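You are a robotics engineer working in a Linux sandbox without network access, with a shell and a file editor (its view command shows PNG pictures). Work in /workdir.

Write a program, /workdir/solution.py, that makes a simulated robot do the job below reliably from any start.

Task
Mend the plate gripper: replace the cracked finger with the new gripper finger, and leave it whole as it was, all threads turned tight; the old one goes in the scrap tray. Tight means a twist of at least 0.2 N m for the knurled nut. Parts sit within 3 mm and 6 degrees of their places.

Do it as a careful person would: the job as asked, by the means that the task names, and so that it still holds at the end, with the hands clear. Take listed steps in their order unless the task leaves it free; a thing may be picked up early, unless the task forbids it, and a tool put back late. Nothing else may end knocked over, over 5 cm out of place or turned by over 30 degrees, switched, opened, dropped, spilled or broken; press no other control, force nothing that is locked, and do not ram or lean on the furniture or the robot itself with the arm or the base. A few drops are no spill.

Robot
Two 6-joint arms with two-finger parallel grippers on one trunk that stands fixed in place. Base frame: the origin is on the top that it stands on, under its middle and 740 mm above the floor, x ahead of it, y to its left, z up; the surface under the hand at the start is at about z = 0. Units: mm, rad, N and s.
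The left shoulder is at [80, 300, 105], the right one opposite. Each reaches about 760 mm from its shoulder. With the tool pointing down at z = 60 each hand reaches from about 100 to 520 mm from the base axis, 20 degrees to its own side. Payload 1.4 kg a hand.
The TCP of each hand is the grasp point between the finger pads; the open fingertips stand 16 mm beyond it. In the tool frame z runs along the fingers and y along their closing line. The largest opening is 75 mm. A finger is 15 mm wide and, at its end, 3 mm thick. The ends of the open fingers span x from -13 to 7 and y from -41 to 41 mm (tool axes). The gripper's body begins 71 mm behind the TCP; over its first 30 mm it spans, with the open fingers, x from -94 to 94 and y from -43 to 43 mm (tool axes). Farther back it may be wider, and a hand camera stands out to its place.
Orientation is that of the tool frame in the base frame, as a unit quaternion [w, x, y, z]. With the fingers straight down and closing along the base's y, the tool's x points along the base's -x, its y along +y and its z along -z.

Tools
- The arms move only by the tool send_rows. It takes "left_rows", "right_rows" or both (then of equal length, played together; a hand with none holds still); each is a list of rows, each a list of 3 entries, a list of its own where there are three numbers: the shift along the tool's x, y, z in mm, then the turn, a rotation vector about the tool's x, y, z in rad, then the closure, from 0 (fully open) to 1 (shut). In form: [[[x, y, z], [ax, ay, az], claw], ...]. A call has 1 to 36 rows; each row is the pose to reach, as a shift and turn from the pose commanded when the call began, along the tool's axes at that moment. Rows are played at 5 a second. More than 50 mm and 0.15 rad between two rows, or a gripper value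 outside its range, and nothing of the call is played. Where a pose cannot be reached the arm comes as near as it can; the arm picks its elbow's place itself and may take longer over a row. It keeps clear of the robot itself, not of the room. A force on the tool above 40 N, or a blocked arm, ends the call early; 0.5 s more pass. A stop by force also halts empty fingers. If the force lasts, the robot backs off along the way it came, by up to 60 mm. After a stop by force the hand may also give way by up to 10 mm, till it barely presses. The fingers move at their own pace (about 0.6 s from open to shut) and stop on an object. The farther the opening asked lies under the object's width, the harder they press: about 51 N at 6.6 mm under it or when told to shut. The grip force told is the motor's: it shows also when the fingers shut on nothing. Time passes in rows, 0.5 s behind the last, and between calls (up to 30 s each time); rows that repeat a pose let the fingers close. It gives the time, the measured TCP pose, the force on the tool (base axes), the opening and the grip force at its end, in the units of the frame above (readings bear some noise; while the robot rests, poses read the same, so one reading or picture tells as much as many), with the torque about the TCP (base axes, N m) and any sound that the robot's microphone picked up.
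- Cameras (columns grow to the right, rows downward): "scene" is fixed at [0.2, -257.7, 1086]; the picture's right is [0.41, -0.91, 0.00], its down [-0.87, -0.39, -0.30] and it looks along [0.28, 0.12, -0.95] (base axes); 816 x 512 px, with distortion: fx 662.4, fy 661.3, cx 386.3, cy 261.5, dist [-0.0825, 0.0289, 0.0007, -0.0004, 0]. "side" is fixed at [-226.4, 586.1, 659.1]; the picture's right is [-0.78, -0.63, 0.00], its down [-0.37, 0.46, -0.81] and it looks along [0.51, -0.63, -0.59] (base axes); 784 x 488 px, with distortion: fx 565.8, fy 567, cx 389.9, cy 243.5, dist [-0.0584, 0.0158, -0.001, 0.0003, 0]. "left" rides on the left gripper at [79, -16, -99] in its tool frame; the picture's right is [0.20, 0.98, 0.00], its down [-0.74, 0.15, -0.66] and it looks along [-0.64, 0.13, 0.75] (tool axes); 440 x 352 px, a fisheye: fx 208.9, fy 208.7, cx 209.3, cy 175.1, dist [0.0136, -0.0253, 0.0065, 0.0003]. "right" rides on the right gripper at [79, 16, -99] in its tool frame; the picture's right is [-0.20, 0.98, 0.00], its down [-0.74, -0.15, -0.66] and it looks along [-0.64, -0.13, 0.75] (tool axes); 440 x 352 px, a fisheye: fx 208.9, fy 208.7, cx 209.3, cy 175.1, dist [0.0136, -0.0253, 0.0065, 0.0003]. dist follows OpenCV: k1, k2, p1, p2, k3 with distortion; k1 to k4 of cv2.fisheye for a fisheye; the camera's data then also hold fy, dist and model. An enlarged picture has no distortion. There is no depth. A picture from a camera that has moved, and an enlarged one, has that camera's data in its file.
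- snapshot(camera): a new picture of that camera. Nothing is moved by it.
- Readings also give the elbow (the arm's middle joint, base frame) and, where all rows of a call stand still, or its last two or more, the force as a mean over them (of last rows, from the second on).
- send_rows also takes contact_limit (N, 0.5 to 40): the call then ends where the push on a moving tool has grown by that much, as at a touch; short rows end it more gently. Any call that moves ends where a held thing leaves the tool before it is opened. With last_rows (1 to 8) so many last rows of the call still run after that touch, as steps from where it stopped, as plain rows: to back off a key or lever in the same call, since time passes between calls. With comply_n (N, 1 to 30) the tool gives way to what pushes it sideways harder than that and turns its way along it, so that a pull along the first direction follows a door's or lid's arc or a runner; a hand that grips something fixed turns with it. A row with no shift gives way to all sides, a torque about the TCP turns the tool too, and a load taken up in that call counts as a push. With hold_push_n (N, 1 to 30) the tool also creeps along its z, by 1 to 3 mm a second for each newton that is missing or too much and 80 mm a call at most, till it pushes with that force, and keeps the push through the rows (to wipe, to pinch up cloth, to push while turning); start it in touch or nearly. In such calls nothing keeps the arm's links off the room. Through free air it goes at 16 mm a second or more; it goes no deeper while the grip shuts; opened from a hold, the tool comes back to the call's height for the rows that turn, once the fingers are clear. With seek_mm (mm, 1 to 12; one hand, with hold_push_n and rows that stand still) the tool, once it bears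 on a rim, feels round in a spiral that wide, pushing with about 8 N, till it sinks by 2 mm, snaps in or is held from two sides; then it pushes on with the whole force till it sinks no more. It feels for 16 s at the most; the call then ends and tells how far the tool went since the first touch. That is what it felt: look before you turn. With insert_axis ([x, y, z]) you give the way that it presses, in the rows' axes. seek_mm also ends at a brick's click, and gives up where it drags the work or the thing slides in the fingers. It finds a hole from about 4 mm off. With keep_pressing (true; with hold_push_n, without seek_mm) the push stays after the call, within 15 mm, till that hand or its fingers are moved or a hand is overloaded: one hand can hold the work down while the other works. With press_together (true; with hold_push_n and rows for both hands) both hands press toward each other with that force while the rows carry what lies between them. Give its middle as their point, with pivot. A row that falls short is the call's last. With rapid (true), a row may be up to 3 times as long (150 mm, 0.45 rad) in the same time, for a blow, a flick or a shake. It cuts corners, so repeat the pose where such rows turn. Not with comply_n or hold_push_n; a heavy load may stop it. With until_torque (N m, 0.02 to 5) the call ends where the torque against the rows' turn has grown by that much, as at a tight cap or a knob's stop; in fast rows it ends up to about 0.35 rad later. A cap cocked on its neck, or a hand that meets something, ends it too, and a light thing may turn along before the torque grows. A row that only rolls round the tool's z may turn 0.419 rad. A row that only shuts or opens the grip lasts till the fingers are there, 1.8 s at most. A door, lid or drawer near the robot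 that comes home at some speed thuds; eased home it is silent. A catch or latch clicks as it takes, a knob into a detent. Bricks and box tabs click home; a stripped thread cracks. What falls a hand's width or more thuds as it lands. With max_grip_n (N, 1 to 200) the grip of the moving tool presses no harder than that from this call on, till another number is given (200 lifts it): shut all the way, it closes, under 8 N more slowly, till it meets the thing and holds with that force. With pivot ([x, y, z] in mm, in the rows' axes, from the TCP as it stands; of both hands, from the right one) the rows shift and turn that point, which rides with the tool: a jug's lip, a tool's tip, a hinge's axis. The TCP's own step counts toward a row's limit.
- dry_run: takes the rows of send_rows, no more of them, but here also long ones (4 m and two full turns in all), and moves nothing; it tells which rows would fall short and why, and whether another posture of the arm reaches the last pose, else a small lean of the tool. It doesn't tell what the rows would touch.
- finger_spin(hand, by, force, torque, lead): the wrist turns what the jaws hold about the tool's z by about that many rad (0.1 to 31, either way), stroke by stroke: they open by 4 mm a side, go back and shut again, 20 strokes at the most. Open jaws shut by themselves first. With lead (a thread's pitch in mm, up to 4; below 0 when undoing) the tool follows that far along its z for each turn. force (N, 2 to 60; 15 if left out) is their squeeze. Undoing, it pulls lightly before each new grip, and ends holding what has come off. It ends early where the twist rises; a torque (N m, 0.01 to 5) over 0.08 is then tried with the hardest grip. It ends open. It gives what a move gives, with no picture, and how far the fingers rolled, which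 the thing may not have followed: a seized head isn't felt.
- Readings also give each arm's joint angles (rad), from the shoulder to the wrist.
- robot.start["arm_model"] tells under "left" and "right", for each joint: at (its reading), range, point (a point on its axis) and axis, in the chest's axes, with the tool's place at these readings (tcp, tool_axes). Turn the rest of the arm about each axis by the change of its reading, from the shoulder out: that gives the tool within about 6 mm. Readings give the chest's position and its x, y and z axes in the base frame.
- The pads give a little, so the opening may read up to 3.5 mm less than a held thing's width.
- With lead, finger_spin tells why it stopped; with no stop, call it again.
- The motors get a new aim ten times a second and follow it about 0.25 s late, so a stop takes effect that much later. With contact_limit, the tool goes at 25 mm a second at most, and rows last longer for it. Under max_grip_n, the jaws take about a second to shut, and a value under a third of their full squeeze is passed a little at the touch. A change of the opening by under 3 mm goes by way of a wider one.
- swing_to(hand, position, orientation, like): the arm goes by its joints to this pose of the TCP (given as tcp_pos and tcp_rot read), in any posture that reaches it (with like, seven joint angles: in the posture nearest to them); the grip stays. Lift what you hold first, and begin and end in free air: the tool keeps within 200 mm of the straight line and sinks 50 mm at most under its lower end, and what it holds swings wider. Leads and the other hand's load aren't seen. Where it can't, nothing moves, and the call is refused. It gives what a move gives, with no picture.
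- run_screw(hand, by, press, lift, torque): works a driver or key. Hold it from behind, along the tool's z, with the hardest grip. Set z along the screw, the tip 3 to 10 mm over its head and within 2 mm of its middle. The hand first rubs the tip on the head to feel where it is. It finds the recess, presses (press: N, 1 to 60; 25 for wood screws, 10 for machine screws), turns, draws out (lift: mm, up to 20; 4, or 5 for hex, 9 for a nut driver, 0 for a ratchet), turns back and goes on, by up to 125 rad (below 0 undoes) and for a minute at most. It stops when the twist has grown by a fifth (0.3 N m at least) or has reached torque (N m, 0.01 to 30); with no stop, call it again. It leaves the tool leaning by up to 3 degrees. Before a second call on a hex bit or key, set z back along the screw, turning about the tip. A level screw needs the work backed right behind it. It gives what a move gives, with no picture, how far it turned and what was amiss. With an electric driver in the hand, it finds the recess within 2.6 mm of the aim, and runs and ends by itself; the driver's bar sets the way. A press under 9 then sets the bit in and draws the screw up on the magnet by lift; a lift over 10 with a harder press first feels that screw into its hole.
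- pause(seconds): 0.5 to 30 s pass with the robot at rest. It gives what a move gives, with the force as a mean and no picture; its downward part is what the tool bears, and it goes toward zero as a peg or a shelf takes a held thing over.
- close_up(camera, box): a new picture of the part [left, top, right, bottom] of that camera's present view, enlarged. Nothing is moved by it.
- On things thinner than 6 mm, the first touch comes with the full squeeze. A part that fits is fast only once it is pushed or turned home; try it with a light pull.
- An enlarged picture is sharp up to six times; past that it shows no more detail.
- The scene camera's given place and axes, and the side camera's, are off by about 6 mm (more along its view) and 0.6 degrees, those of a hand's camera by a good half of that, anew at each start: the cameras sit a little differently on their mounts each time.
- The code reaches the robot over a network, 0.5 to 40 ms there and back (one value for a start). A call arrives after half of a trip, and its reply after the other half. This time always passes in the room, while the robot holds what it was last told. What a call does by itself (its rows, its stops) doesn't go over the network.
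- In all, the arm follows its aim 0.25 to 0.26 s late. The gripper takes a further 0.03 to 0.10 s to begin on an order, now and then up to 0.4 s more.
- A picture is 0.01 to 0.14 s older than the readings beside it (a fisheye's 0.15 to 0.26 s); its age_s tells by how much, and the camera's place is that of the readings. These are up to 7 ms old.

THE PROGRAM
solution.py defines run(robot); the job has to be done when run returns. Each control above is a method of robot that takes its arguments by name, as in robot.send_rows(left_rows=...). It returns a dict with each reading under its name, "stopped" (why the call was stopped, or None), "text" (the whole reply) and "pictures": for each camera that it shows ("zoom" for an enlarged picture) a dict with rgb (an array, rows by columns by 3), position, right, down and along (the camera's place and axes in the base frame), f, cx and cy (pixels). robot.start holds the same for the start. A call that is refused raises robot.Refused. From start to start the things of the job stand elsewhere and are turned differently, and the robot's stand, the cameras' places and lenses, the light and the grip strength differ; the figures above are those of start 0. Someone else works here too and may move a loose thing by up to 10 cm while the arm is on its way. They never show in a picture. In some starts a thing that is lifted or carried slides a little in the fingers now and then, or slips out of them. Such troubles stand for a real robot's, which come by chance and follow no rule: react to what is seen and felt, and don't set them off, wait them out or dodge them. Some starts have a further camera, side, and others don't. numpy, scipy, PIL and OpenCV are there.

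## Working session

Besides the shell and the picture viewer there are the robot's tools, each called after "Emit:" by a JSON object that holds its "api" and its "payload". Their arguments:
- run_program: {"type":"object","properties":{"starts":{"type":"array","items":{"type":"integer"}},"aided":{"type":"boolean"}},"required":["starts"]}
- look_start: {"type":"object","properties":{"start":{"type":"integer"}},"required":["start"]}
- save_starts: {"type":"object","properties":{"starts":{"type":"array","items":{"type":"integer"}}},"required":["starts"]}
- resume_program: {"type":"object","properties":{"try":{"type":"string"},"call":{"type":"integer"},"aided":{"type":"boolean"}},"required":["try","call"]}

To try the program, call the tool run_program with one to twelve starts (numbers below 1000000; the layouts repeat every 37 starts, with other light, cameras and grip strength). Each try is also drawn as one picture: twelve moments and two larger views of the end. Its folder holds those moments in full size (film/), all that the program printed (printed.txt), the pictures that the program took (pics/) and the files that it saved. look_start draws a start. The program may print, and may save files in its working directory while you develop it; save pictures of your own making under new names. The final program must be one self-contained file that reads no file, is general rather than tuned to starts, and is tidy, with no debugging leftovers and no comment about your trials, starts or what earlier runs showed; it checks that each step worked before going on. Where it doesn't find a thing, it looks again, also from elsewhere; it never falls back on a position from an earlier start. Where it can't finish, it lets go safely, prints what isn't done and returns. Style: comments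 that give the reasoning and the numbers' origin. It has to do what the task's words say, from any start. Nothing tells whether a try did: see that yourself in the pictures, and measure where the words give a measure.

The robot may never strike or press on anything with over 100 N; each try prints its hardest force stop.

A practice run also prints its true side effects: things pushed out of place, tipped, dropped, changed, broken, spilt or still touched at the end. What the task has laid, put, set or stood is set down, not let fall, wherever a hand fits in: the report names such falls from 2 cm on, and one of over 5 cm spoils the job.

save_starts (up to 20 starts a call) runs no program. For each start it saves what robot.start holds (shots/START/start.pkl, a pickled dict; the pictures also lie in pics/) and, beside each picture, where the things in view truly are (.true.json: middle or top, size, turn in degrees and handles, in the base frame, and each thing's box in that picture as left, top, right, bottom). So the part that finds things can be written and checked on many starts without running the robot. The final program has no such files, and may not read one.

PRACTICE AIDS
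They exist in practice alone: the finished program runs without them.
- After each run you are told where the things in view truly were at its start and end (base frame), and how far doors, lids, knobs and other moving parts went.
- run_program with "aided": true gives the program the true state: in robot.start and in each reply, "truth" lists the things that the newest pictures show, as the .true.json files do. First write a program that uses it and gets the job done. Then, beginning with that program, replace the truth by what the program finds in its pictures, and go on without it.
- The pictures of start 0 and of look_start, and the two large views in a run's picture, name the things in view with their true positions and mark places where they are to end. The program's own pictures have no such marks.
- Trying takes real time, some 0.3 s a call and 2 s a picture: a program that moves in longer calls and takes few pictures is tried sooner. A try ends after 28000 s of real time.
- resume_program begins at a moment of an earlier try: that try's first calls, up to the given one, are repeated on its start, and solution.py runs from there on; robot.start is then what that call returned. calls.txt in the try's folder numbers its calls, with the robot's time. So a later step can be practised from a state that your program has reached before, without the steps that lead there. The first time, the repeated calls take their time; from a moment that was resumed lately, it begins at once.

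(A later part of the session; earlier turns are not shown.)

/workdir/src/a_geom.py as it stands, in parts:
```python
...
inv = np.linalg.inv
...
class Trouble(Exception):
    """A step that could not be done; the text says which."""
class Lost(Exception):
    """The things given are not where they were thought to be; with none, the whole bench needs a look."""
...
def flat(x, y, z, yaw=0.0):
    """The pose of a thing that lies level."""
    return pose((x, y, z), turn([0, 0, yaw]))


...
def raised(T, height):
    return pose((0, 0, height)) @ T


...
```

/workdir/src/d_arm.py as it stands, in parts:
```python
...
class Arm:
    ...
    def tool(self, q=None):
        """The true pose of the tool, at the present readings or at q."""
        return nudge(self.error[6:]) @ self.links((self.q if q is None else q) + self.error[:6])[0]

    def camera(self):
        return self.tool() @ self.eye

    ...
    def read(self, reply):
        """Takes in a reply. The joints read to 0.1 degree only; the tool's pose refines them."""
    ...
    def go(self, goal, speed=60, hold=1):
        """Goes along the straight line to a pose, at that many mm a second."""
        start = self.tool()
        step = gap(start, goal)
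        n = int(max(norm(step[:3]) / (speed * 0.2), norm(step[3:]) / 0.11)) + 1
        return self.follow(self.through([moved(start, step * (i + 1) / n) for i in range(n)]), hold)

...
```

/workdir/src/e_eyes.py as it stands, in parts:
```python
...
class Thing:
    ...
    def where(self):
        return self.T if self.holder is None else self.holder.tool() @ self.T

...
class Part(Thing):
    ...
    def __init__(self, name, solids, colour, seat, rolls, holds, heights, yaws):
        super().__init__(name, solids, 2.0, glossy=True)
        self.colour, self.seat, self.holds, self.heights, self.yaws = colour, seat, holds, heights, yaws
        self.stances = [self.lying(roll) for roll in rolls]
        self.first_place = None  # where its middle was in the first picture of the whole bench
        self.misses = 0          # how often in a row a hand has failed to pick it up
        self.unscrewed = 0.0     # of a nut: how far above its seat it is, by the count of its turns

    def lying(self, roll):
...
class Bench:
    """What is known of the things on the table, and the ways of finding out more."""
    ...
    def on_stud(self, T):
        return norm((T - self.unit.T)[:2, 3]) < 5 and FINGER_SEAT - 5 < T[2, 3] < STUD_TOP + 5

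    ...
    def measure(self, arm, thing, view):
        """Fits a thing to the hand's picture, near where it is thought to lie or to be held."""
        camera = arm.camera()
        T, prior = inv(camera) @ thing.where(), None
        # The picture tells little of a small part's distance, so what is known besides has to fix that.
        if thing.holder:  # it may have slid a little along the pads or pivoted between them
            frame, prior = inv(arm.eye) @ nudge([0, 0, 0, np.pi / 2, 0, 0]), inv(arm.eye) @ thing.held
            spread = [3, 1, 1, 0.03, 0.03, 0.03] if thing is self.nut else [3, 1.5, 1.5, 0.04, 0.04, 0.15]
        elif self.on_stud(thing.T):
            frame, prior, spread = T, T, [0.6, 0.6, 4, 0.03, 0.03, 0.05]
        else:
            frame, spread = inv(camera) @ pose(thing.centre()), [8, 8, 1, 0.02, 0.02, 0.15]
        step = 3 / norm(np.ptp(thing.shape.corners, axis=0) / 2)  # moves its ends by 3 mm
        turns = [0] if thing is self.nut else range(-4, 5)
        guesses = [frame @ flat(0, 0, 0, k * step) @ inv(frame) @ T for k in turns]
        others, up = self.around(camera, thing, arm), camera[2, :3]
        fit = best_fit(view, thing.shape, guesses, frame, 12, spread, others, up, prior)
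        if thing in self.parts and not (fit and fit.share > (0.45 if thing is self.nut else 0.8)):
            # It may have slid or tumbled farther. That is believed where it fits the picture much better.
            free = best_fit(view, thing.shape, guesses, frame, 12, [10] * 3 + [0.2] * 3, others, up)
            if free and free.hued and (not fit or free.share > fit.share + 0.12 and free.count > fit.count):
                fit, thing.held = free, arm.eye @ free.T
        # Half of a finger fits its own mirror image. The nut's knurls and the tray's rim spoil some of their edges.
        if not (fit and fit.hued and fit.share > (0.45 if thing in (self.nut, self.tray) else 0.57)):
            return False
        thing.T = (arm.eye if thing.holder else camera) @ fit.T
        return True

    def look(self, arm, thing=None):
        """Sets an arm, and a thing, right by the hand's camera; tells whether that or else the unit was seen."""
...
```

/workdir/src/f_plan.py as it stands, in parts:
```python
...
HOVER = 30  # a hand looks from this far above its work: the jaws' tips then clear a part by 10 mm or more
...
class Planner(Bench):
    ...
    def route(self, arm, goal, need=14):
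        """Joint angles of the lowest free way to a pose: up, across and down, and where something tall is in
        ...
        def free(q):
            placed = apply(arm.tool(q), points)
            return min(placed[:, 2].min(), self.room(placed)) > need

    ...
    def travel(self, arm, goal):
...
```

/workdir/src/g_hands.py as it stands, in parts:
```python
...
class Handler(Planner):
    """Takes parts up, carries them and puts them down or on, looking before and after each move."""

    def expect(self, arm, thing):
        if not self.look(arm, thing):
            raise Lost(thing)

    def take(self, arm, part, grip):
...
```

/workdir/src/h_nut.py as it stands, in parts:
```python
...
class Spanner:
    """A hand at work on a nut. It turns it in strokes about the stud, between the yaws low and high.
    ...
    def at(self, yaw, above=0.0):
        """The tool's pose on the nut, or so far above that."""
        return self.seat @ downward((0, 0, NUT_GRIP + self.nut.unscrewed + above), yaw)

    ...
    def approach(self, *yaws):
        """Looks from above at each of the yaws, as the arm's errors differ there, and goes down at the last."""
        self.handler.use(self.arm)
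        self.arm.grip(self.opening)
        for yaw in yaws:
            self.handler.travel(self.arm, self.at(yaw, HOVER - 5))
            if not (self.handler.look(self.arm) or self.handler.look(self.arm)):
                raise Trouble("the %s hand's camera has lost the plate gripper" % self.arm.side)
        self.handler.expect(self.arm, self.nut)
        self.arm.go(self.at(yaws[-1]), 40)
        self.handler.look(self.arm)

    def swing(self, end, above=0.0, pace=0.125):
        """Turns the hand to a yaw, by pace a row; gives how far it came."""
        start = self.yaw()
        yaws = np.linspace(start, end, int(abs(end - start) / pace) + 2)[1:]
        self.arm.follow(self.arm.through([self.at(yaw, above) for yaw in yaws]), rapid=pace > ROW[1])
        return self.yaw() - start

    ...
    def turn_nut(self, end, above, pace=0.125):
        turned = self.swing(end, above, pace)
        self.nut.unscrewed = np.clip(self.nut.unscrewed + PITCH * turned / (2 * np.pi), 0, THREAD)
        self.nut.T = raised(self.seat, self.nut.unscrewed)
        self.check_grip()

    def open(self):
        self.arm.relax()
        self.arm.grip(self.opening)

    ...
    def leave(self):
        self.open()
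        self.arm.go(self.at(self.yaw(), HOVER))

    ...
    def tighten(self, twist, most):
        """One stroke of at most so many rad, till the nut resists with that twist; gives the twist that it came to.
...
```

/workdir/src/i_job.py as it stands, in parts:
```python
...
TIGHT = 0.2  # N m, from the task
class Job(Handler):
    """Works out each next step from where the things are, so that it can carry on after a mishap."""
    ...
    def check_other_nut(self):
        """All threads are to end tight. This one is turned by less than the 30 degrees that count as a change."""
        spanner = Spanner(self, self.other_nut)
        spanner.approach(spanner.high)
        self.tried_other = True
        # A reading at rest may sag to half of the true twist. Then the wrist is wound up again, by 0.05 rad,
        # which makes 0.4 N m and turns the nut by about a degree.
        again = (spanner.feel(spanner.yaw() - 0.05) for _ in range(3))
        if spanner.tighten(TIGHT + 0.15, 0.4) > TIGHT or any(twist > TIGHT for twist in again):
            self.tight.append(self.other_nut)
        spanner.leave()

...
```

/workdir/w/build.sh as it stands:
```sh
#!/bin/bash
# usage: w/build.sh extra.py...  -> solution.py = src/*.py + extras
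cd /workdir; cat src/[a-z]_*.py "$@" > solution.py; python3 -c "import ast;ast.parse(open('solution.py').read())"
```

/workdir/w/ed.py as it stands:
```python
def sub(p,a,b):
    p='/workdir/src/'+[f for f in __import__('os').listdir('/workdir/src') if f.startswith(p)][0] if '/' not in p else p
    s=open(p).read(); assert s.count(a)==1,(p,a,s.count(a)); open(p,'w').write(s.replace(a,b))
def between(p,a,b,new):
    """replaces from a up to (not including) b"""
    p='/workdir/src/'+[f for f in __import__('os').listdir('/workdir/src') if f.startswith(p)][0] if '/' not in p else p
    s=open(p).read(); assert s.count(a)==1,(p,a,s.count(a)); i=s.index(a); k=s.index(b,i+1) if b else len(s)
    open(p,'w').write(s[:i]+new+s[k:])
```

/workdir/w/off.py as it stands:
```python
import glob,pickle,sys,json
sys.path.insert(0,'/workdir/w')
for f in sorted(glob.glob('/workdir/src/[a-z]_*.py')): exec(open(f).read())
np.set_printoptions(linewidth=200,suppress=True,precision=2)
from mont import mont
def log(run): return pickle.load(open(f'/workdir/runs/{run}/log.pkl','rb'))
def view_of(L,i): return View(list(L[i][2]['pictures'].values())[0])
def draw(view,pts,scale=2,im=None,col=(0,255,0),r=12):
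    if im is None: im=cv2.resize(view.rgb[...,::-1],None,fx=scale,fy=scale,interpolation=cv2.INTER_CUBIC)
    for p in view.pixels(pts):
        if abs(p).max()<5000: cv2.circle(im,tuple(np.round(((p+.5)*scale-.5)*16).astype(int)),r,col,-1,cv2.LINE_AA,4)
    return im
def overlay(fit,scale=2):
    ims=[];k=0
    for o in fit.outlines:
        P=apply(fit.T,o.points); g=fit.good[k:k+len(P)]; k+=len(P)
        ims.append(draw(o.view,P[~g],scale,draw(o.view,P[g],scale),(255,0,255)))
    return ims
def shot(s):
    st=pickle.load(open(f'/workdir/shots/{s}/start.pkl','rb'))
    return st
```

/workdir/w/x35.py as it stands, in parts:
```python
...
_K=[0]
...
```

```bash
cd /workdir && cat > /tmp/e1.py <<'EOF'
exec(open('/workdir/w/ed.py').read())
sub('e_','''        T, prior = inv(camera) @ thing.where(), None
        # The picture tells''','''        T, prior = inv(camera) @ thing.where(), None
        knurled = thing in (self.nut, self.other_nut)
        mounted = thing is self.other_nut or not thing.holder and self.on_stud(thing.T)
        # The picture tells''')
sub('e_','''0.03, 0.03, 0.03] if thing is self.nut else''','''0.03, 0.03, 0.03] if knurled else''')
sub('e_','''        elif self.on_stud(thing.T):
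            frame, prior, spread''','''        elif mounted:
            frame, prior, spread''')
sub('e_','''turns = [0] if thing is self.nut else''','''turns = [0] if knurled else''')
sub('e_','''fit.share > (0.45 if thing is self.nut else 0.8)):''','''fit.share > (0.45 if knurled else 0.8)):''')
sub('e_','''        # Half of a finger fits its own mirror image. The nut's knurls and the tray's rim spoil some of their edges.
        if not (fit and fit.hued and fit.share > (0.45 if thing in (self.nut, self.tray) else 0.57)):
''','''        # Half of a finger fits its own mirror image. The nuts' knurls and the tray's rim spoil some of their edges.
        # A mounted nut can only be mistaken for the bare stud, which matches a quarter of its outline at most.
        least = 0.35 if knurled and mounted else 0.45 if knurled or thing is self.tray else 0.57
        if not (fit and fit.hued and fit.share > least):
''')
sub('g_','''    def expect(self, arm, thing):
        if not self.look(arm, thing):
            raise Lost(thing)
''','''    def expect(self, arm, thing=None):
        """Makes sure of a thing, or else of the unit, by the hand's camera. Glare or a shadow may spoil
        one view, so it also looks from higher up and from either side, and then comes back."""
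        here = arm.tool()
        if self.look(arm, thing):
            return
        for yaw in (0.7, -0.7):
            corners = self.route(arm, raised(here, 30) @ flat(0, 0, 0, yaw))
            if corners:
                self.travel(arm, arm.tool(corners[-2]))  # the last pose of the route that is known to be free
                if self.look(arm, thing):
                    return self.travel(arm, here)
        raise Lost(thing or self.unit)
''')
sub('h_','''            if not (self.handler.look(self.arm) or self.handler.look(self.arm)):
                raise Trouble("the %s hand's camera has lost the plate gripper" % self.arm.side)
''','''            self.handler.expect(self.arm)
''')
EOF
python3 /tmp/e1.py && w/build.sh && python3 w/t65.py; cat w/mock.py | head -80; sed -n 1,30p src/a_geom.py; grep -n "class Lost" -A5 src/*.py
```

```text
053_start1024 853 unit 0.72 True [('0.50', 49, True)] [-0.11 -0.31 -0.87  0.01  0.    0.  ]
053_start1024 869 unit 0.73 True [('0.48', 47, True)] [-0.12 -0.34 -0.62  0.01  0.    0.  ]
053_start1024 884 unit 0.72 True [('0.47', 45, True)] [-0.   -0.14 -0.57  0.    0.   -0.  ]
053_start1024 930 unit 0.72 True [('0.49', 47, True)] [ 0.02 -0.18 -0.6   0.01  0.    0.  ]
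053_start1030 859 unit 0.82 True [('0.47', 46, True)] [-0.15 -0.07  0.55  0.01 -0.01  0.  ]
053_start1030 873 unit 0.84 True [('0.58', 57, True)] [-0.08 -0.05 -0.05  0.   -0.01 -0.  ]
053_start1030 886 unit 0.84 True [('0.60', 59, True)] [-0.31 -0.1   0.34  0.01 -0.01  0.  ]
053_start1030 926 unit 0.84 True [('0.52', 53, True)] [-0.25 -0.1   0.11  0.   -0.01 -0.  ]
# kinematic mock: planning only
exec(open('/workdir/w/off.py').read())
import time
def truths(s):
    d={}
    for c in ('scene','side','left','right'):
        try: L=json.load(open(f'/workdir/shots/{s}/pics/000_{c}.true.json'))['things']
        except FileNotFoundError: continue
        for x in L:
            if 'centre' not in x: continue
            T=flat(*x['centre'][:2],0,np.radians(x['yaw']+90)); n=x['name']
            if n=='gripper finger':
                if x['centre'][2]>30: continue
                n='new finger'; T=T@flat(61.5,0,17)
            if n=='cracked finger': n='plate gripper'; T=T@flat(61,0,0)
            d[n]=T
    return d
LOG=[]
def follow(self,path,hold=1,**o):
    self.q=np.array(path[-1]); self.way=np.zeros(6)
def grip(self,o): self.opening=max(o,18 if o==0 else 0); self.claw=1-o/75
Arm.send=lambda *a,**k:None; Arm.follow=follow; Arm.grip=grip; Arm.relax=lambda s:None; Arm.settle=lambda *a:None
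Bench.look=lambda s,a,t=None:True; Bench.calibrate_eye=lambda s,a:True; Bench.picture=lambda s,c:None
Planner.review=lambda s:None
SP=[None]; _i=Spanner.__init__
def _init(s,h,n): _i(s,h,n); SP[0]=s; LOG.append('%s:%s%.1f'%(n.name[:3],s.arm.side[0],s.high-s.low))
Spanner.__init__=_init
def _t(s,t,m): s.swing(s.low); s.nut.unscrewed=0; s.nut.T=s.seat; return t+.01
Spanner.tighten=_t
def undo(s):
    s.approach(s.high,s.low); s.nut.unscrewed=6.2; s.arm.opening=25.8; s.swing(s.high,9); g=downward((0,0,NUT_GRIP),s.low); s.nut.T=s.arm.tool()@inv(g); s.handler.take(s.arm,s.nut,g)
Spanner.undo=undo
_p=Planner.plan
def plan(s,part,*a):
    r=_p(s,part,*a); g=r[1]; LOG.append('%s>%s%s%s%s'%(part.name[:3],r[0].side[0],'' if r[3] else '(relay)','' if tilt(g)<.05 else 'p%.1f'%tilt(g),'s' if 'fin' in part.name and g[2,3]>12 else '')); return r
Planner.plan=plan
def make(s,shift=None):
    class R: start=shot(s)
    j=Job(R()); d=truths(s)
    def setter(*ts):
        def f():
            for t in ts: t.T=d.get(t.name)
            return True
        return f
    j.find_unit=setter(j.unit); j.find_leaflet=setter(j.leaflet); j.find_tray=setter(j.tray); j.find_spare=setter(j.rest,j.new)
    return j,d
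if __name__=='__main__':
  for s in map(int,sys.argv[1:]):
    LOG.clear(); j,d=make(s); t=time.time(); e='ok'
    try: j.work(); j.stand_down()
    except Trouble as x: e='TROUBLE '+str(x)
    except Exception as x: e='EXC '+repr(x)
    print(s,e,'%.0fs'%(time.time()-t),[round(a.bearing(a.tool()[:3,3]),1).item() for a in j.arms],' '.join(LOG),'' if len(d)>=7 else sorted(d),flush=True)
"""Mends the plate gripper.

The knurled nut is turned off its stud, and nut and clamp are set on the table. The cracked finger goes in
the scrap tray. The new finger and the clamp go on over stud and pin, and the nut is turned on till its
twist is measured to be tight. Last, the other nut's twist is checked and the bench is looked over.

Every thing is a few convex solids whose edges are fitted to the pictures. The scene camera finds the
things. The arms are soft and their readings are degrees off, so each hand's camera keeps correcting its
arm by the plate gripper, and checks each part before and after it is handled. When something is not as
expected, the bench is searched again and the next step is worked out from where the parts are.
"""
from contextlib import suppress
from functools import partial
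from itertools import islice

import cv2
import numpy as np
from scipy.optimize import least_squares, linprog
from scipy.spatial import ConvexHull
from scipy.spatial.transform import Rotation

inv = np.linalg.inv
norm = np.linalg.norm


class Trouble(Exception):
    """A step that could not be done; the text says which."""


class Lost(Exception):
src/a_geom.py:30:class Lost(Exception):
src/a_geom.py-31-    """The things given are not where they were thought to be; with none, the whole bench needs a look."""
src/a_geom.py-32-
src/a_geom.py-33-
src/a_geom.py-34-# ---------------------------------------------------------------- geometry
src/a_geom.py-35-# A pose is a 4 x 4 matrix; lengths are in mm and angles in rad.
```

```bash
cd /workdir && cat > /tmp/e2.py <<'EOF'
exec(open('/workdir/w/ed.py').read())
sub('e_','''            if free and free.hued and (not fit or free.share > fit.share + 0.12 and free.count > fit.count):
''','''            if free and free.hued and free.share > 0.45 and (
                    not fit or free.share > fit.share + 0.12 and free.count > fit.count):
''')
EOF
python3 /tmp/e2.py && w/build.sh && cat > w/x37.py <<'EOF'

# dev: the first look of every expect counts as failed, so that the side looks get exercised
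_look0=Bench.look; _exp0=Handler.expect; _FAIL=[0]; _CNT=[0,0,0]
def _look(self,arm,thing=None):
    if _FAIL[0]:
        _FAIL[0]-=1; arm.read(self.robot.pause(seconds=0.5)); return False
    return _look0(self,arm,thing)
def _exp(self,arm,thing=None):
    _CNT[0]+=1; _FAIL[0]=1+(_CNT[0]%4==0)*0; t0=self.robot.clock
    try:
        _exp0(self,arm,thing); print('  side ok',getattr(thing,'name','unit'),'%.0fs'%(self.robot.clock-t0))
    except Lost:
        _CNT[1]+=1; print('  side FAILED',getattr(thing,'name','unit')); _FAIL[0]=0
        if not _look0(self,arm,thing): raise
    finally: _FAIL[0]=0
Bench.look=_look; Handler.expect=_exp
CAP=2500
EOF
time python3 w/mock.py 25 31 0 5 2>&1 | tail -5; w/build.sh w/devhook.py w/trace.py w/x37.py
```

```text
25 ok 8s [-1.4, 1.4] knu:r3.9 knu>r cla>r cra>r new>r cla>r knu>r knu:r3.9 oth:r3.8 
31 ok 11s [-1.4, 1.4] knu:r3.8 knu>r cla>r cra>l new>r cla>r knu>r knu:r3.8 oth:l2.8 
0 ok 14s [-1.4, 1.4] knu:r3.8 knu>r cla>r cra>l new>r cla>r knu>r knu:r3.8 oth:l2.7 
5 ok 12s [-1.4, 1.4] knu:r3.8 knu>r cla>r cra>l new>r cla>r knu>r knu:r3.8 oth:l2.7 
real	0m47.453s
user	0m47.102s
sys	0m0.121s
```

Emit:
{"api": "run_program", "payload": {"starts": [1024,1030,2,9,14,22], "aided": true}}

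```text
start 1024: the program ran to its end; ended at 886 s after 481 calls; force stops 0; side effects: none; picture: runs/054_start1024/film.png
truly, at the start (base frame, mm): gripper finger middle [257.0, 8.0, 42.0], turned 90.0 degrees; finger clamp middle [307.0, 8.0, 52.0], turned -90.0 degrees; gripper finger middle [253.0, -221.0, 23.0], turned -118.0 degrees; finger clamp middle [307.0, -108.0, 52.0], turned -90.0 degrees; knurled nut middle [318.0, 8.0, 65.0], turned -90.0 degrees; knurled nut middle [318.0, -108.0, 65.0], turned -90.0 degrees; cracked finger middle [257.0, -108.0, 42.0], turned -90.0 degrees; scrap top [205.0, 109.0, 4.0], turned -89.0 degrees; leaflet middle [576.0, -373.0, 133.0], turned -103.0 degrees; spares rest middle [255.0, -222.0, 9.0], turned -118.0 degrees; scrap tray middle [205.0, 109.0, 15.0], turned -89.0 degrees
truly, at the end (base frame, mm): gripper finger middle [257.0, 8.0, 42.0], turned 90.0 degrees; finger clamp middle [307.0, 8.0, 52.0], turned -90.0 degrees; gripper finger middle [256.0, -109.0, 42.0], turned -89.0 degrees; finger clamp middle [307.0, -108.0, 52.0], turned -89.0 degrees; knurled nut middle [318.0, 8.0, 65.0], turned -112.0 degrees; knurled nut middle [318.0, -108.0, 65.0], turned 77.0 degrees; cracked finger middle [208.0, 108.0, 10.0], turned -88.0 degrees; scrap top [203.0, 117.0, 4.0], turned -89.0 degrees; spares rest middle [255.0, -222.0, 9.0], turned -118.0 degrees; scrap tray middle [203.0, 117.0, 15.0], turned -89.0 degrees
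The plate gripper is mended.

start 1030: the program ran to its end; ended at 952 s after 521 calls; force stops 1, the hardest at 40 N; side effects: none; picture: runs/054_start1030/film.png
truly, at the start (base frame, mm): gripper finger middle [257.0, 108.0, 42.0], turned 90.0 degrees; finger clamp middle [307.0, 108.0, 52.0], turned -90.0 degrees; gripper finger middle [235.0, -153.0, 23.0], turned -57.0 degrees; finger clamp middle [307.0, -8.0, 52.0], turned -90.0 degrees; knurled nut middle [318.0, 108.0, 65.0], turned -90.0 degrees; knurled nut middle [318.0, -8.0, 65.0], turned -90.0 degrees; cracked finger middle [257.0, -8.0, 42.0], turned -90.0 degrees; scrap top [302.0, 242.0, 4.0], turned -52.0 degrees; scrap tray middle [302.0, 242.0, 15.0], turned -52.0 degrees; leaflet middle [582.0, -287.0, 133.0], turned -86.0 degrees; spares rest middle [236.0, -152.0, 9.0], turned -57.0 degrees
truly, at the end (base frame, mm): gripper finger middle [256.0, 108.0, 42.0], turned 90.0 degrees; finger clamp middle [307.0, 108.0, 52.0], turned -90.0 degrees; gripper finger middle [256.0, -8.0, 42.0], turned -90.0 degrees; finger clamp middle [307.0, -8.0, 52.0], turned -91.0 degrees; knurled nut middle [318.0, 108.0, 65.0], turned -109.0 degrees; knurled nut middle [318.0, -8.0, 65.0], turned -165.0 degrees; cracked finger middle [300.0, 241.0, 10.0], turned -54.0 degrees; scrap top [306.0, 240.0, 4.0], turned -54.0 degrees; scrap tray middle [306.0, 240.0, 15.0], turned -54.0 degrees; spares rest middle [236.0, -152.0, 9.0], turned -57.0 degrees
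The plate gripper is mended.

start 2: the program ran to its end; ended at 1071 s after 587 calls; force stops 0; side effects: none; picture: runs/054_start2/film.png
truly, at the start (base frame, mm): gripper finger middle [257.0, 108.0, 42.0], turned 90.0 degrees; finger clamp middle [307.0, 108.0, 52.0], turned -90.0 degrees; gripper finger middle [241.0, -104.0, 23.0], turned -102.0 degrees; finger clamp middle [307.0, -8.0, 52.0], turned -90.0 degrees; knurled nut middle [318.0, 108.0, 65.0], turned -90.0 degrees; knurled nut middle [318.0, -8.0, 65.0], turned -90.0 degrees; cracked finger middle [257.0, -8.0, 42.0], turned -90.0 degrees; scrap top [298.0, 275.0, 4.0], turned -107.0 degrees; scrap tray middle [298.0, 275.0, 15.0], turned -107.0 degrees; leaflet middle [595.0, -216.0, 133.0], turned -96.0 degrees; spares rest middle [242.0, -104.0, 9.0], turned -102.0 degrees
truly, at the end (base frame, mm): gripper finger middle [257.0, 108.0, 42.0], turned 90.0 degrees; finger clamp middle [307.0, 108.0, 52.0], turned -90.0 degrees; gripper finger middle [256.0, -8.0, 42.0], turned -90.0 degrees; finger clamp middle [307.0, -8.0, 52.0], turned -89.0 degrees; knurled nut middle [318.0, 108.0, 65.0], turned -89.0 degrees; knurled nut middle [318.0, -8.0, 65.0], turned -139.0 degrees; cracked finger middle [297.0, 271.0, 10.0], turned -107.0 degrees; scrap top [295.0, 268.0, 4.0], turned -107.0 degrees; scrap tray middle [295.0, 268.0, 15.0], turned -107.0 degrees; spares rest middle [243.0, -104.0, 9.0], turned -102.0 degrees
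Not done: the other knurled nut is not known to be tight

start 9: the program ran to its end; ended at 884 s after 476 calls; force stops 0; side effects: none; picture: runs/054_start9/film.png
truly, at the start (base frame, mm): gripper finger middle [257.0, 8.0, 42.0], turned 90.0 degrees; finger clamp middle [307.0, 8.0, 52.0], turned -90.0 degrees; gripper finger middle [192.0, -204.0, 23.0], turned -110.0 degrees; finger clamp middle [307.0, -108.0, 52.0], turned -90.0 degrees; knurled nut middle [318.0, 8.0, 65.0], turned -90.0 degrees; knurled nut middle [318.0, -108.0, 65.0], turned -90.0 degrees; cracked finger middle [257.0, -108.0, 42.0], turned -90.0 degrees; scrap top [237.0, 150.0, 4.0], turned -83.0 degrees; leaflet middle [575.0, -224.0, 133.0], turned -95.0 degrees; scrap tray middle [237.0, 150.0, 15.0], turned -83.0 degrees; spares rest middle [194.0, -205.0, 9.0], turned -110.0 degrees
truly, at the end (base frame, mm): gripper finger middle [257.0, 8.0, 42.0], turned 90.0 degrees; finger clamp middle [307.0, 8.0, 52.0], turned -90.0 degrees; gripper finger middle [256.0, -108.0, 42.0], turned -90.0 degrees; finger clamp middle [306.0, -108.0, 52.0], turned -89.0 degrees; knurled nut middle [318.0, 8.0, 65.0], turned -111.0 degrees; knurled nut middle [318.0, -108.0, 65.0], turned 68.0 degrees; cracked finger middle [239.0, 148.0, 10.0], turned -83.0 degrees; scrap top [238.0, 149.0, 4.0], turned -83.0 degrees; spares rest middle [194.0, -205.0, 9.0], turned -110.0 degrees; scrap tray middle [238.0, 149.0, 15.0], turned -83.0 degrees
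The plate gripper is mended.

start 14: the program ran to its end; ended at 898 s after 492 calls; force stops 0; side effects: none; picture: runs/054_start14/film.png
truly, at the start (base frame, mm): gripper finger middle [257.0, 8.0, 42.0], turned 90.0 degrees; finger clamp middle [307.0, 8.0, 52.0], turned -90.0 degrees; gripper finger middle [220.0, -202.0, 23.0], turned -71.0 degrees; finger clamp middle [307.0, -108.0, 52.0], turned -90.0 degrees; knurled nut middle [318.0, 8.0, 65.0], turned -90.0 degrees; knurled nut middle [318.0, -108.0, 65.0], turned -90.0 degrees; cracked finger middle [257.0, -108.0, 42.0], turned -90.0 degrees; scrap top [216.0, 136.0, 4.0], turned -84.0 degrees; leaflet middle [521.0, -353.0, 133.0], turned -89.0 degrees; spares rest middle [221.0, -202.0, 9.0], turned -71.0 degrees; scrap tray middle [216.0, 136.0, 15.0], turned -84.0 degrees
truly, at the end (base frame, mm): gripper finger middle [257.0, 8.0, 42.0], turned 90.0 degrees; finger clamp middle [307.0, 8.0, 52.0], turned -90.0 degrees; gripper finger middle [256.0, -108.0, 42.0], turned -90.0 degrees; finger clamp middle [307.0, -108.0, 52.0], turned -87.0 degrees; knurled nut middle [318.0, 8.0, 65.0], turned -111.0 degrees; knurled nut middle [318.0, -108.0, 65.0], turned 66.0 degrees; cracked finger middle [219.0, 135.0, 10.0], turned -85.0 degrees; scrap top [214.0, 139.0, 4.0], turned -84.0 degrees; spares rest middle [221.0, -202.0, 9.0], turned -71.0 degrees; scrap tray middle [214.0, 139.0, 15.0], turned -84.0 degrees; leaflet middle [521.0, -353.0, 133.0], turned -89.0 degrees
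The plate gripper is mended.

start 22: the program ran to its end; ended at 1141 s after 589 calls; force stops 0; side effects: none; picture: runs/054_start22/film.png
truly, at the start (base frame, mm): gripper finger middle [207.0, 8.0, 42.0], turned 90.0 degrees; finger clamp middle [257.0, 8.0, 52.0], turned -90.0 degrees; gripper finger middle [275.0, -216.0, 23.0], turned -90.0 degrees; finger clamp middle [257.0, -108.0, 52.0], turned -90.0 degrees; knurled nut middle [268.0, 8.0, 65.0], turned -90.0 degrees; knurled nut middle [268.0, -108.0, 65.0], turned -90.0 degrees; cracked finger middle [207.0, -108.0, 42.0], turned -90.0 degrees; scrap top [242.0, 148.0, 4.0], turned -76.0 degrees; leaflet middle [528.0, -241.0, 133.0], turned -102.0 degrees; spares rest middle [276.0, -216.0, 9.0], turned -90.0 degrees; scrap tray middle [242.0, 148.0, 15.0], turned -76.0 degrees
truly, at the end (base frame, mm): gripper finger middle [207.0, 8.0, 42.0], turned 90.0 degrees; finger clamp middle [257.0, 8.0, 52.0], turned -90.0 degrees; gripper finger middle [206.0, -108.0, 42.0], turned -89.0 degrees; finger clamp middle [257.0, -108.0, 52.0], turned -93.0 degrees; knurled nut middle [268.0, 8.0, 65.0], turned -112.0 degrees; knurled nut middle [268.0, -108.0, 65.0], turned 60.0 degrees; cracked finger middle [239.0, 147.0, 10.0], turned -76.0 degrees; scrap top [242.0, 141.0, 4.0], turned -76.0 degrees; spares rest middle [275.0, -217.0, 9.0], turned -90.0 degrees; scrap tray middle [242.0, 141.0, 15.0], turned -76.0 degrees
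The plate gripper is mended.
```

```bash
cd /workdir && for s in 1024 1030 2 9 14 22; do echo "== $s ok $(grep -c 'side ok' runs/054_start$s/trace.txt) failed $(grep -c 'side FAILED' runs/054_start$s/trace.txt)"; done; sed -i "s/r'> (pick|lay|insert)|  widest|    swing'/r'> (pick|lay|insert)|  widest|    swing|  side ok'/" w/sm.py; python3 w/sm.py 054_start1030 054_start2 054_start22
```

```text
== 1024 ok 21 failed 0
== 1030 ok 25 failed 0
== 2 ok 26 failed 0
== 9 ok 21 failed 0
== 14 ok 22 failed 0
== 22 ok 28 failed 0
===== 054_start1030
survey  t=0
undo_nut  t=36.9 {011 meanut 0.57}
set_aside nut t=254.4 r {017 loc 0.42} {018 loc 0.42} {021 meanut 0.52}
set_aside clamp t=277.3 r
scrap  t=327.3 l
put_on new finger t=404.0 r lo[-0.2 0.6 24.9] |  [241] 461.7, ['row 9 (right hand): the force on the tool passed its limit at 40 N (the readings are from after the stop) lo[-0.1 0.2 0.2] se[-0.2 0.2 0.6]
put_on clamp t=477.8 r lo[0.4 0.8 10.2] lo[-0.9 0.5 1.1] se[-0.1 -0.4 0.4]
put_on nut t=553.6 r lo[0.3 -0.2 7.2] se[-0.1 0.1 6.8]
do_up_nut  t=631.5 T0.05 h5.6 T0.06 h5.0 T0.07 h4.5 T0.01 h3.9 T-0.00 h3.3 T0.05 h2.7 T0.04 h2.1 T0.03 h1.5 T0.02 h1.0 T-0.03 h0.4 T0.45 h0.1 T0.54 h0.1 se[0.0 -0.2 1.0]
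check_other_nut  t=892.1 T0.38 h0.0
review  t=943.4
stand_down  t=950.7 | The plate gripper is mended. | t 950.7 | calls 521 cpu 103
===== 054_start2
survey  t=0
undo_nut  t=50.3 {011 meanut 0.57}
set_aside nut t=268.6 r {017 loc 0.38} {018 loc 0.38}
set_aside clamp t=291.5 r
scrap  t=338.6 l
put_on new finger t=416.8 r |  [228] 461.8, ['row 9 (right hand): left the tool | !! Lost ['new finger'] in insert send t 462.5
review  t=462.5 |  find_part new finger : (True, (([ 265., -109., 19.]), ([-12., -7., -50.])), ([262.0, -100.0, 18.0], -139.0, 10))
put_on new finger t=469.7 r {059 meanew f 0.36} | !! Lost [] in pick reach_for t 508.4
review  t=508.4
put_on new finger t=515.1 r lo[-0.2 0.3 22.8] lo[-0.1 -0.2 0.6] se[-0.1 -0.3 0.8]
put_on clamp t=593.6 r lo[-0.4 -0.3 13.7] lo[-0.1 0.3 0.4] se[0.2 0.1 0.3]
put_on nut t=687.6 r lo[-0.3 0.7 6.0] se[-0.1 0.3 6.6]
do_up_nut  t=748.0 T0.05 h5.6 T-0.01 h5.0 T-0.02 h4.4 T0.04 h3.9 T0.02 h3.3 T0.01 h2.7 T0.00 h2.1 T0.03 h1.5 T-0.05 h1.0 T-0.01 h0.4 T0.41 h0.0 T0.39 h0.0 se[-0.1 -0.2 0.9]
check_other_nut  t=1012.3 | !! Lost [] in tighten check_grip t 1060.8
review  t=1060.8
review  t=1068.1
stand_down  t=1068.1 | Not done: the other nut is not known to be tight | t 1068.1 | calls 587 cpu 151
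===== 054_start22
survey  t=0
undo_nut  t=48.7
set_aside nut t=253.9 r {017 meanut 0.56}
set_aside clamp t=277.0 r
scrap  t=325.7 l
put_on new finger t=403.5 r {042 meanew f 0.22} {043 meanew f 0.33} |  [212] 438.1, ['row 1 (right hand): left the tool | !! Lost ['new finger'] in insert send t 438.8
review  t=438.8 |  find_part new finger : (True, (([ 268., -218., 21.]), ([-0., 0., 1.])), ([278.0, -211.0, 23.0], -88.0, 0))
put_on new finger t=445.1 r |  [246] 515.1, ['row 14 (right hand): left the tool | !! Lost ['new finger'] in insert send t 515.9
review  t=515.9 |  find_part new finger : (True, (([ 259., -173., 5.]), ([ 1., 0., -2.])), ([270.0, -166.0, 6.0], -92.0, 0))
put_on new finger t=522.6 r lo[0.1 0.1 23.7] lo[-0.0 -0.4 0.2] se[-0.3 -0.1 0.7]
put_on clamp t=656.9 r lo[-0.3 -0.4 14.0] lo[-1.0 0.0 2.0] se[0.5 0.2 0.3]
put_on nut t=744.3 r lo[-0.5 0.9 8.0] se[-0.2 0.3 6.9]
do_up_nut  t=822.6 T0.04 h5.6 T-0.02 h5.0 T0.01 h4.4 T0.07 h3.8 T0.05 h3.2 T0.06 h2.6 T0.03 h2.0 T0.03 h1.4 T0.12 h0.8 T0.11 h0.2 T0.59 h0.1 T0.62 h0.1 se[-0.1 -0.1 1.2]
check_other_nut  t=1089.0 T0.29 h0.0
review  t=1125.4
stand_down  t=1139.5 | The plate gripper is mended. | t 1139.5 | calls 589 cpu 223
```

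```bash
cd /workdir && cat w/calls.py; sed -n '/check_other_nut/,$p' runs/054_start2/trace.txt | cut -c1-220; grep -n "\[241\]" -B12 -A6 runs/054_start1030/trace.txt | cut -c1-330
```

```text
import pickle,numpy as np,sys
from scipy.spatial.transform import Rotation
np.set_printoptions(precision=1,suppress=True,linewidth=200)
run,side,a,b=sys.argv[1:5]; name=sys.argv[5] if len(sys.argv)>5 else 'knurled nut'
L=pickle.load(open(f'/workdir/runs/{run}/log.pkl','rb'))
for i in range(int(a),int(b)+1):
    n,k,r=L[i]
    if not isinstance(r,dict) or side+'_tcp_pos' not in r: continue
    p=np.array(r[side+'_tcp_pos']); R=Rotation.from_quat(np.roll(r[side+'_tcp_rot'],-1)).as_matrix()
    ts=[t for t in r.get('truth',[]) if t['name']==name]; t=min(ts,key=lambda t:np.linalg.norm(np.array(t['centre'])-p)) if ts else {}
    print(i,n[:4],len(k.get(side+'_rows',[])),p,'q6 %.2f'%r[side+'_joint angles'][6],'F',np.round(r[side+'_contact_force']),'M %.2f'%(np.array(r[side+'_torque'])@R[:,2]),'w',r[side+'_gripper_width'],'|',t.get('centre'),t.get('yaw'),t.get('tilt') or '',(r.get('stopped') or '')[11:17],(r.get('stopped') or '').split(': ')[-1][4:14])
> check_other_nut  t=1012.3
  widest_stroke left: [-1.6  1.2]
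  widest_stroke right: [0 0]
   fit127 [562] locate  0.84/607 d [ 0.2 -1.5  1.5] [0.1 0.  0. ]
  side ok unit 9s
   fit128 [568] locate  0.78/643 d [-0.  0.  0.] [-0.   0.1  0. ]
   fit129 [568] measure other knurled nut 0.72/74 d [-0.3  0.2  0.3] [-0.8 -0.6  0.1]
  side ok other knurled nut 9s
   fit130 [572] locate  0.89/553 d [ 5.4  2.4 -2.6] [ 0.6 -0.4  0.6]
!! Lost [] in tighten check_grip t 1060.8
> review  t=1060.8
   fit131 [580] confirm leaflet 1.00/120 d [ 0. -0. -0.] [-0. -0. -0.]
   fit132 [581] confirm scrap tray 0.77/277 d [0.  0.  0.1] [ 0. -0.  0.]
   fit133 [582] confirm spares rest 0.97/148 d [ 0.6  0.5 -0.2] [-0.1 -0.  -0. ]
   fit134 [583] confirm cracked finger 0.94/240 d [ 0. -0. -0.] [-0.2  0.   0. ]
> review  t=1068.1
   fit135 [584] confirm leaflet 1.00/120 d [-0. -0. -0.] [-0.  0. -0.]
   fit136 [585] confirm scrap tray 0.77/276 d [0.2 0.4 1. ] [ 0.1 -0.2  0.1]
   fit137 [586] confirm spares rest 0.98/190 d [ 0.4 -0.2 -1.7] [-0.1 -0.2  0.1]
   fit138 [587] confirm cracked finger 0.95/242 d [-0.2 -0.3  0.8] [0.  0.2 0.1]
> stand_down  t=1068.1
  undone : ([array([ -7.14, -12.55,   1.21,  -0.  ,  -0.01,  -0.  ]), array([ -1.07, -12.27,  -0.02,   0.01,  -0.01,   0.01])], array([322. , -15.4,   0. ]), np.float64(0.6))
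  undone : ([array([ -7.14, -12.55,   1.21,  -0.  ,  -0.01,  -0.  ]), array([ -1.07, -12.27,  -0.02,   0.01,  -0.01,   0.01])], array([322. , -15.4,   0. ]), np.float64(0.6))
Not done: the other knurled nut is not known to be tight
t 1068.1
calls 587 cpu 151
84-   fit043 [218] measure new finger 0.80/214 d [-0.6  0.6  1.7] [ 0.1 -0.8  0.3]
85-  side ok new finger 9s
86-   fit044 [227] locate  0.70/595 d [-2.1 -1.5  1.3] [-1.   0.3 -0. ]
87-   fit045 [227] measure new finger 0.83/120 d [ 0.2 -0.4 -0.5] [-0.6  0.8 -0.5]
88-> insert right new finger  t=443.0
89-   fit046 [231] locate  0.78/835 d [ 0.4  3.8 -1.8] [ 1.  -0.1  0.5]
90-   fit047 [231] measure new finger 0.91/131 d [-0.1  0.3 -0.1] [0.2 0.3 0.3]
91-   fit048 [235] locate  0.78/854 d [-0.1  1.   0.7] [ 0.5 -0.1  0.2]
92-   fit049 [235] measure new finger 0.95/126 d [-0.  -0.  -0.1] [-0.1  0.   0. ]
93-   fit050 [240] locate  0.78/793 d [ 1.6 -1.2 -0.3] [ 0.4 -0.  -0.3]
94-   fit051 [240] measure new finger 0.96/127 d [ 0. -0. -0.] [ 0.3 -0.1 -0. ]
95-  lower right new finger  70.00 63.00 66.50: (True, 't', 458.0, array([-0.21,  0.55, 24.95,  0.  , -0.  , -0.  ]), ([256.0, -7.0, 67.0], -90.0, 0))
96:   [241] ('send_rows', 461.7, ['stopped in row 9 (right hand): the force on the tool passed its limit at 40 N (the readings are from after the stop); the commanded pose is now the measured one'])
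97-   fit052 [245] locate  0.79/746 d [-0.9 -0.3 -0.8] [-0.1  0.2  0.1]
98-   fit053 [245] measure new finger 0.96/70 d [0.1 0.  0.1] [-0.3 -0.1  0.2]
99-  lower right new finger  56.00 33.60 41.10: (True, 't', 463.4, array([-0.06,  0.24,  0.16, -0.  , -0.  ,  0.  ]), ([256.0, -8.0, 42.0], -90.0, 0))
100-   fit054 [253] locate  0.78/861 d [ 1.2 -0.3  0.1] [ 0.2 -0.  -0.2]
101-   fit055 [253] measure new finger 0.97/189 d [-0.2  0.2  0.6] [ 0.2 -0.2  0.1]
102-  side ok new finger 10s
```

```bash
cd /workdir && python3 w/calls.py 054_start2 left 556 578; echo; python3 w/calls.py 054_start1030 right 228 247 "gripper finger"; ls runs/054_start2/*.jpg | tail -12
```

```text
556 send 0 [104.1 524.8 136. ] q6 0.01 F [-0.  1. -1.] M 0.04 w 35.9 | [318.0, 108.0, 65.0] -90.0   
557 send 3 [104.  524.8 136. ] q6 0.01 F [ 0. -1. -0.] M -0.05 w 43.6 | [318.0, 108.0, 65.0] -90.0   
558 send 23 [307.7 105.1 100.8] q6 1.73 F [-4.  1. -0.] M 0.12 w 43.6 | [318.0, 108.0, 65.0] -90.0   
559 paus 0 [307.7 105.  100.8] q6 1.74 F [-4.  3. -0.] M 0.10 w 43.6 | [318.0, 108.0, 65.0] -90.0   
560 send 13 [300.1 105.3 125.8] q6 1.05 F [-7.  5. -3.] M -0.06 w 43.6 | [318.0, 108.0, 65.0] -90.0   
561 paus 0 [300.1 105.2 125.9] q6 1.05 F [-6.  3. -4.] M -0.10 w 43.6 | [318.0, 108.0, 65.0] -90.0   
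563 send 13 [298.9 100.1  99.3] q6 1.74 F [ 0. -1.  3.] M 0.09 w 43.6 | [318.0, 108.0, 65.0] -90.0   
564 paus 0 [299.  100.   99.2] q6 1.74 F [ 1. -1.  2.] M 0.12 w 43.6 | [318.0, 108.0, 65.0] -90.0   
565 send 13 [290.6 101.5 124.5] q6 1.06 F [-5.  5. -4.] M -0.10 w 43.6 | [318.0, 108.0, 65.0] -90.0   
566 paus 0 [290.7 101.4 124.5] q6 1.06 F [-6.  4. -4.] M -0.09 w 43.6 | [318.0, 108.0, 65.0] -90.0   
569 send 13 [289.2  97.7  95.1] q6 1.74 F [ 1. -2.  2.] M 0.09 w 43.6 | [318.0, 108.0, 65.0] -90.0   
570 send 7 [291.4  99.2  85.8] q6 1.71 F [-4. -3.  8.] M -0.10 w 43.2 | [318.0, 108.0, 65.0] -90.0   
571 paus 0 [291.5  99.2  85.7] q6 1.71 F [-5. -2.  8.] M -0.10 w 43.2 | [318.0, 108.0, 65.0] -90.0   
573 send 3 [294.4  99.6  84.1] q6 1.57 F [-10.  -0.   4.] M -0.05 w 43.3 | [318.0, 108.0, 65.0] -90.0   
574 send 3 [308.5  91.3  83.5] q6 1.57 F [-8. -2.  3.] M -0.04 w 0.1 | [318.0, 108.0, 65.0] -89.0   
575 send 1 [305.1  88.3  83.6] q6 1.57 F [ 7. -3.  5.] M -0.02 w 0.1 | [318.0, 108.0, 65.0] -89.0   
576 send 3 [300.7  89.4  80.2] q6 1.57 F [ 3. -0. -0.] M -0.01 w 43.5 | [318.0, 108.0, 65.0] -89.0   
577 send 6 [310.  107.  100.2] q6 1.52 F [-6.  2. -3.] M -0.09 w 43.5 | [318.0, 108.0, 65.0] -89.0   
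578 send 6 [302.2 107.5 124.9] q6 1.52 F [-0. -0. -4.] M -0.06 w 43.5 | [318.0, 108.0, 65.0] -89.0   

228 send 17 [256.4  -1.8  94.9] q6 0.92 F [ 2. -1.  2.] M -0.07 w 18.1 | [255.0, -10.0, 89.0] -91.0 1  
229 paus 0 [256.3  -1.7  94.8] q6 0.92 F [ 2. -0.  2.] M -0.10 w 17.8 | [255.0, -10.0, 89.0] -91.0 1  
232 send 5 [256.6   0.9  85.7] q6 0.92 F [5. 5. 2.] M 0.06 w 17.8 | [256.0, -8.0, 78.0] -91.0 1  
233 paus 0 [256.5   1.   85.6] q6 0.92 F [5. 5. 1.] M 0.02 w 17.8 | [256.0, -8.0, 78.0] -91.0 1  
236 send 3 [257.2   1.   85.2] q6 0.92 F [4. 6. 1.] M 0.04 w 17.8 | [256.0, -7.0, 78.0] -90.0 1  
237 send 5 [258.5   0.6  73.9] q6 0.92 F [4. 6. 2.] M 0.07 w 17.8 | [256.0, -7.0, 67.0] -90.0   
238 paus 0 [258.5   0.6  73.9] q6 0.92 F [4. 6. 1.] M 0.07 w 17.8 | [256.0, -7.0, 67.0] -90.0   
241 send 9 [258.    0.1  48.2] q6 0.92 F [1. 1. 2.] M 0.02 w 17.8 | [256.0, -8.0, 42.0] -90.0  row 9  force on t
242 swin 0 [257.9   0.1  48.3] q6 0.92 F [-1.  0.  0.] M 0.02 w 17.8 | [256.0, -8.0, 42.0] -90.0   
243 paus 0 [257.9   0.1  48.3] q6 0.92 F [-1. -1. -0.] M -0.00 w 17.8 | [256.0, -8.0, 42.0] -90.0   
246 send 1 [257.9   0.1  48.3] q6 0.92 F [-0. -0. -0.] M -0.01 w 17.8 | [256.0, -8.0, 42.0] -90.0   
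247 send 3 [257.8   0.2  48.2] q6 0.92 F [1. 1. 0.] M 0.01 w 36.1 | [256.0, -8.0, 42.0] -90.0   
runs/054_start2/fit127.jpg
runs/054_start2/fit128.jpg
runs/054_start2/fit129.jpg
runs/054_start2/fit130.jpg
runs/054_start2/fit131.jpg
runs/054_start2/fit132.jpg
runs/054_start2/fit133.jpg
runs/054_start2/fit134.jpg
runs/054_start2/fit135.jpg
runs/054_start2/fit136.jpg
runs/054_start2/fit137.jpg
runs/054_start2/fit138.jpg
```

```bash
cd /workdir && cat > /tmp/e3.py <<'EOF'
exec(open('/workdir/w/ed.py').read())
sub('h_','''        self.arm.go(self.at(yaws[-1]), 40)
        self.handler.look(self.arm)
''','''        for above in (HOVER - 8, 0):  # first straight above it, so that no jaw comes down on its top
            self.arm.go(self.at(yaws[-1], above), 40)
        self.handler.look(self.arm)
''')
sub('h_','''        turned = self.swing(end, above, pace)
''','''        turned = self.swing(end, above, pace)
        self.nut.turned += turned
''')
sub('e_','''        self.unscrewed = 0.0     # of a nut: how far above its seat it is, by the count of its turns
''','''        self.turned = 0.0        # of a nut: how far the hands have turned it in all; undoing counts up
        self.unscrewed = 0.0     # of a nut: how far above its seat it is, by the count of its turns
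''')
sub('i_','''        spanner.approach(spanner.high)
        self.tried_other = True
''','''        spanner.approach(spanner.high)
        most = max(0.4 + self.other_nut.turned, 0.06)  # what is left of 0.4 rad, if the jaws have slipped off before
''')
sub('i_','''        if spanner.tighten(TIGHT + 0.15, 0.4) > TIGHT or any(twist > TIGHT for twist in again):
            self.tight.append(self.other_nut)
''','''        if spanner.tighten(TIGHT + 0.15, most) > TIGHT or any(twist > TIGHT for twist in again):
            self.tight.append(self.other_nut)
        self.tried_other = True
''')
EOF
python3 /tmp/e3.py && cat > w/x38.py <<'EOF'

# dev: survey + other nut only; the first grip is treated as a miss, the second as a slip after one step
_cg0=Spanner.check_grip; _K=[0]
def _cg(self):
    _K[0]+=1
    if _K[0] in (1,4):
        self.leave(); raise Lost()
    _cg0(self)
Spanner.check_grip=_cg
def _step(self):
    if not self.tried_other: self.check_other_nut(); return True
    return False
Job.step=_step
Job.undone=lambda s:['other tight %s turned %.2f'%(s.other_nut in s.tight,s.other_nut.turned)]
EOF
w/build.sh w/devhook.py w/trace.py w/x37.py w/x38.py
```

```text
(no output)
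```

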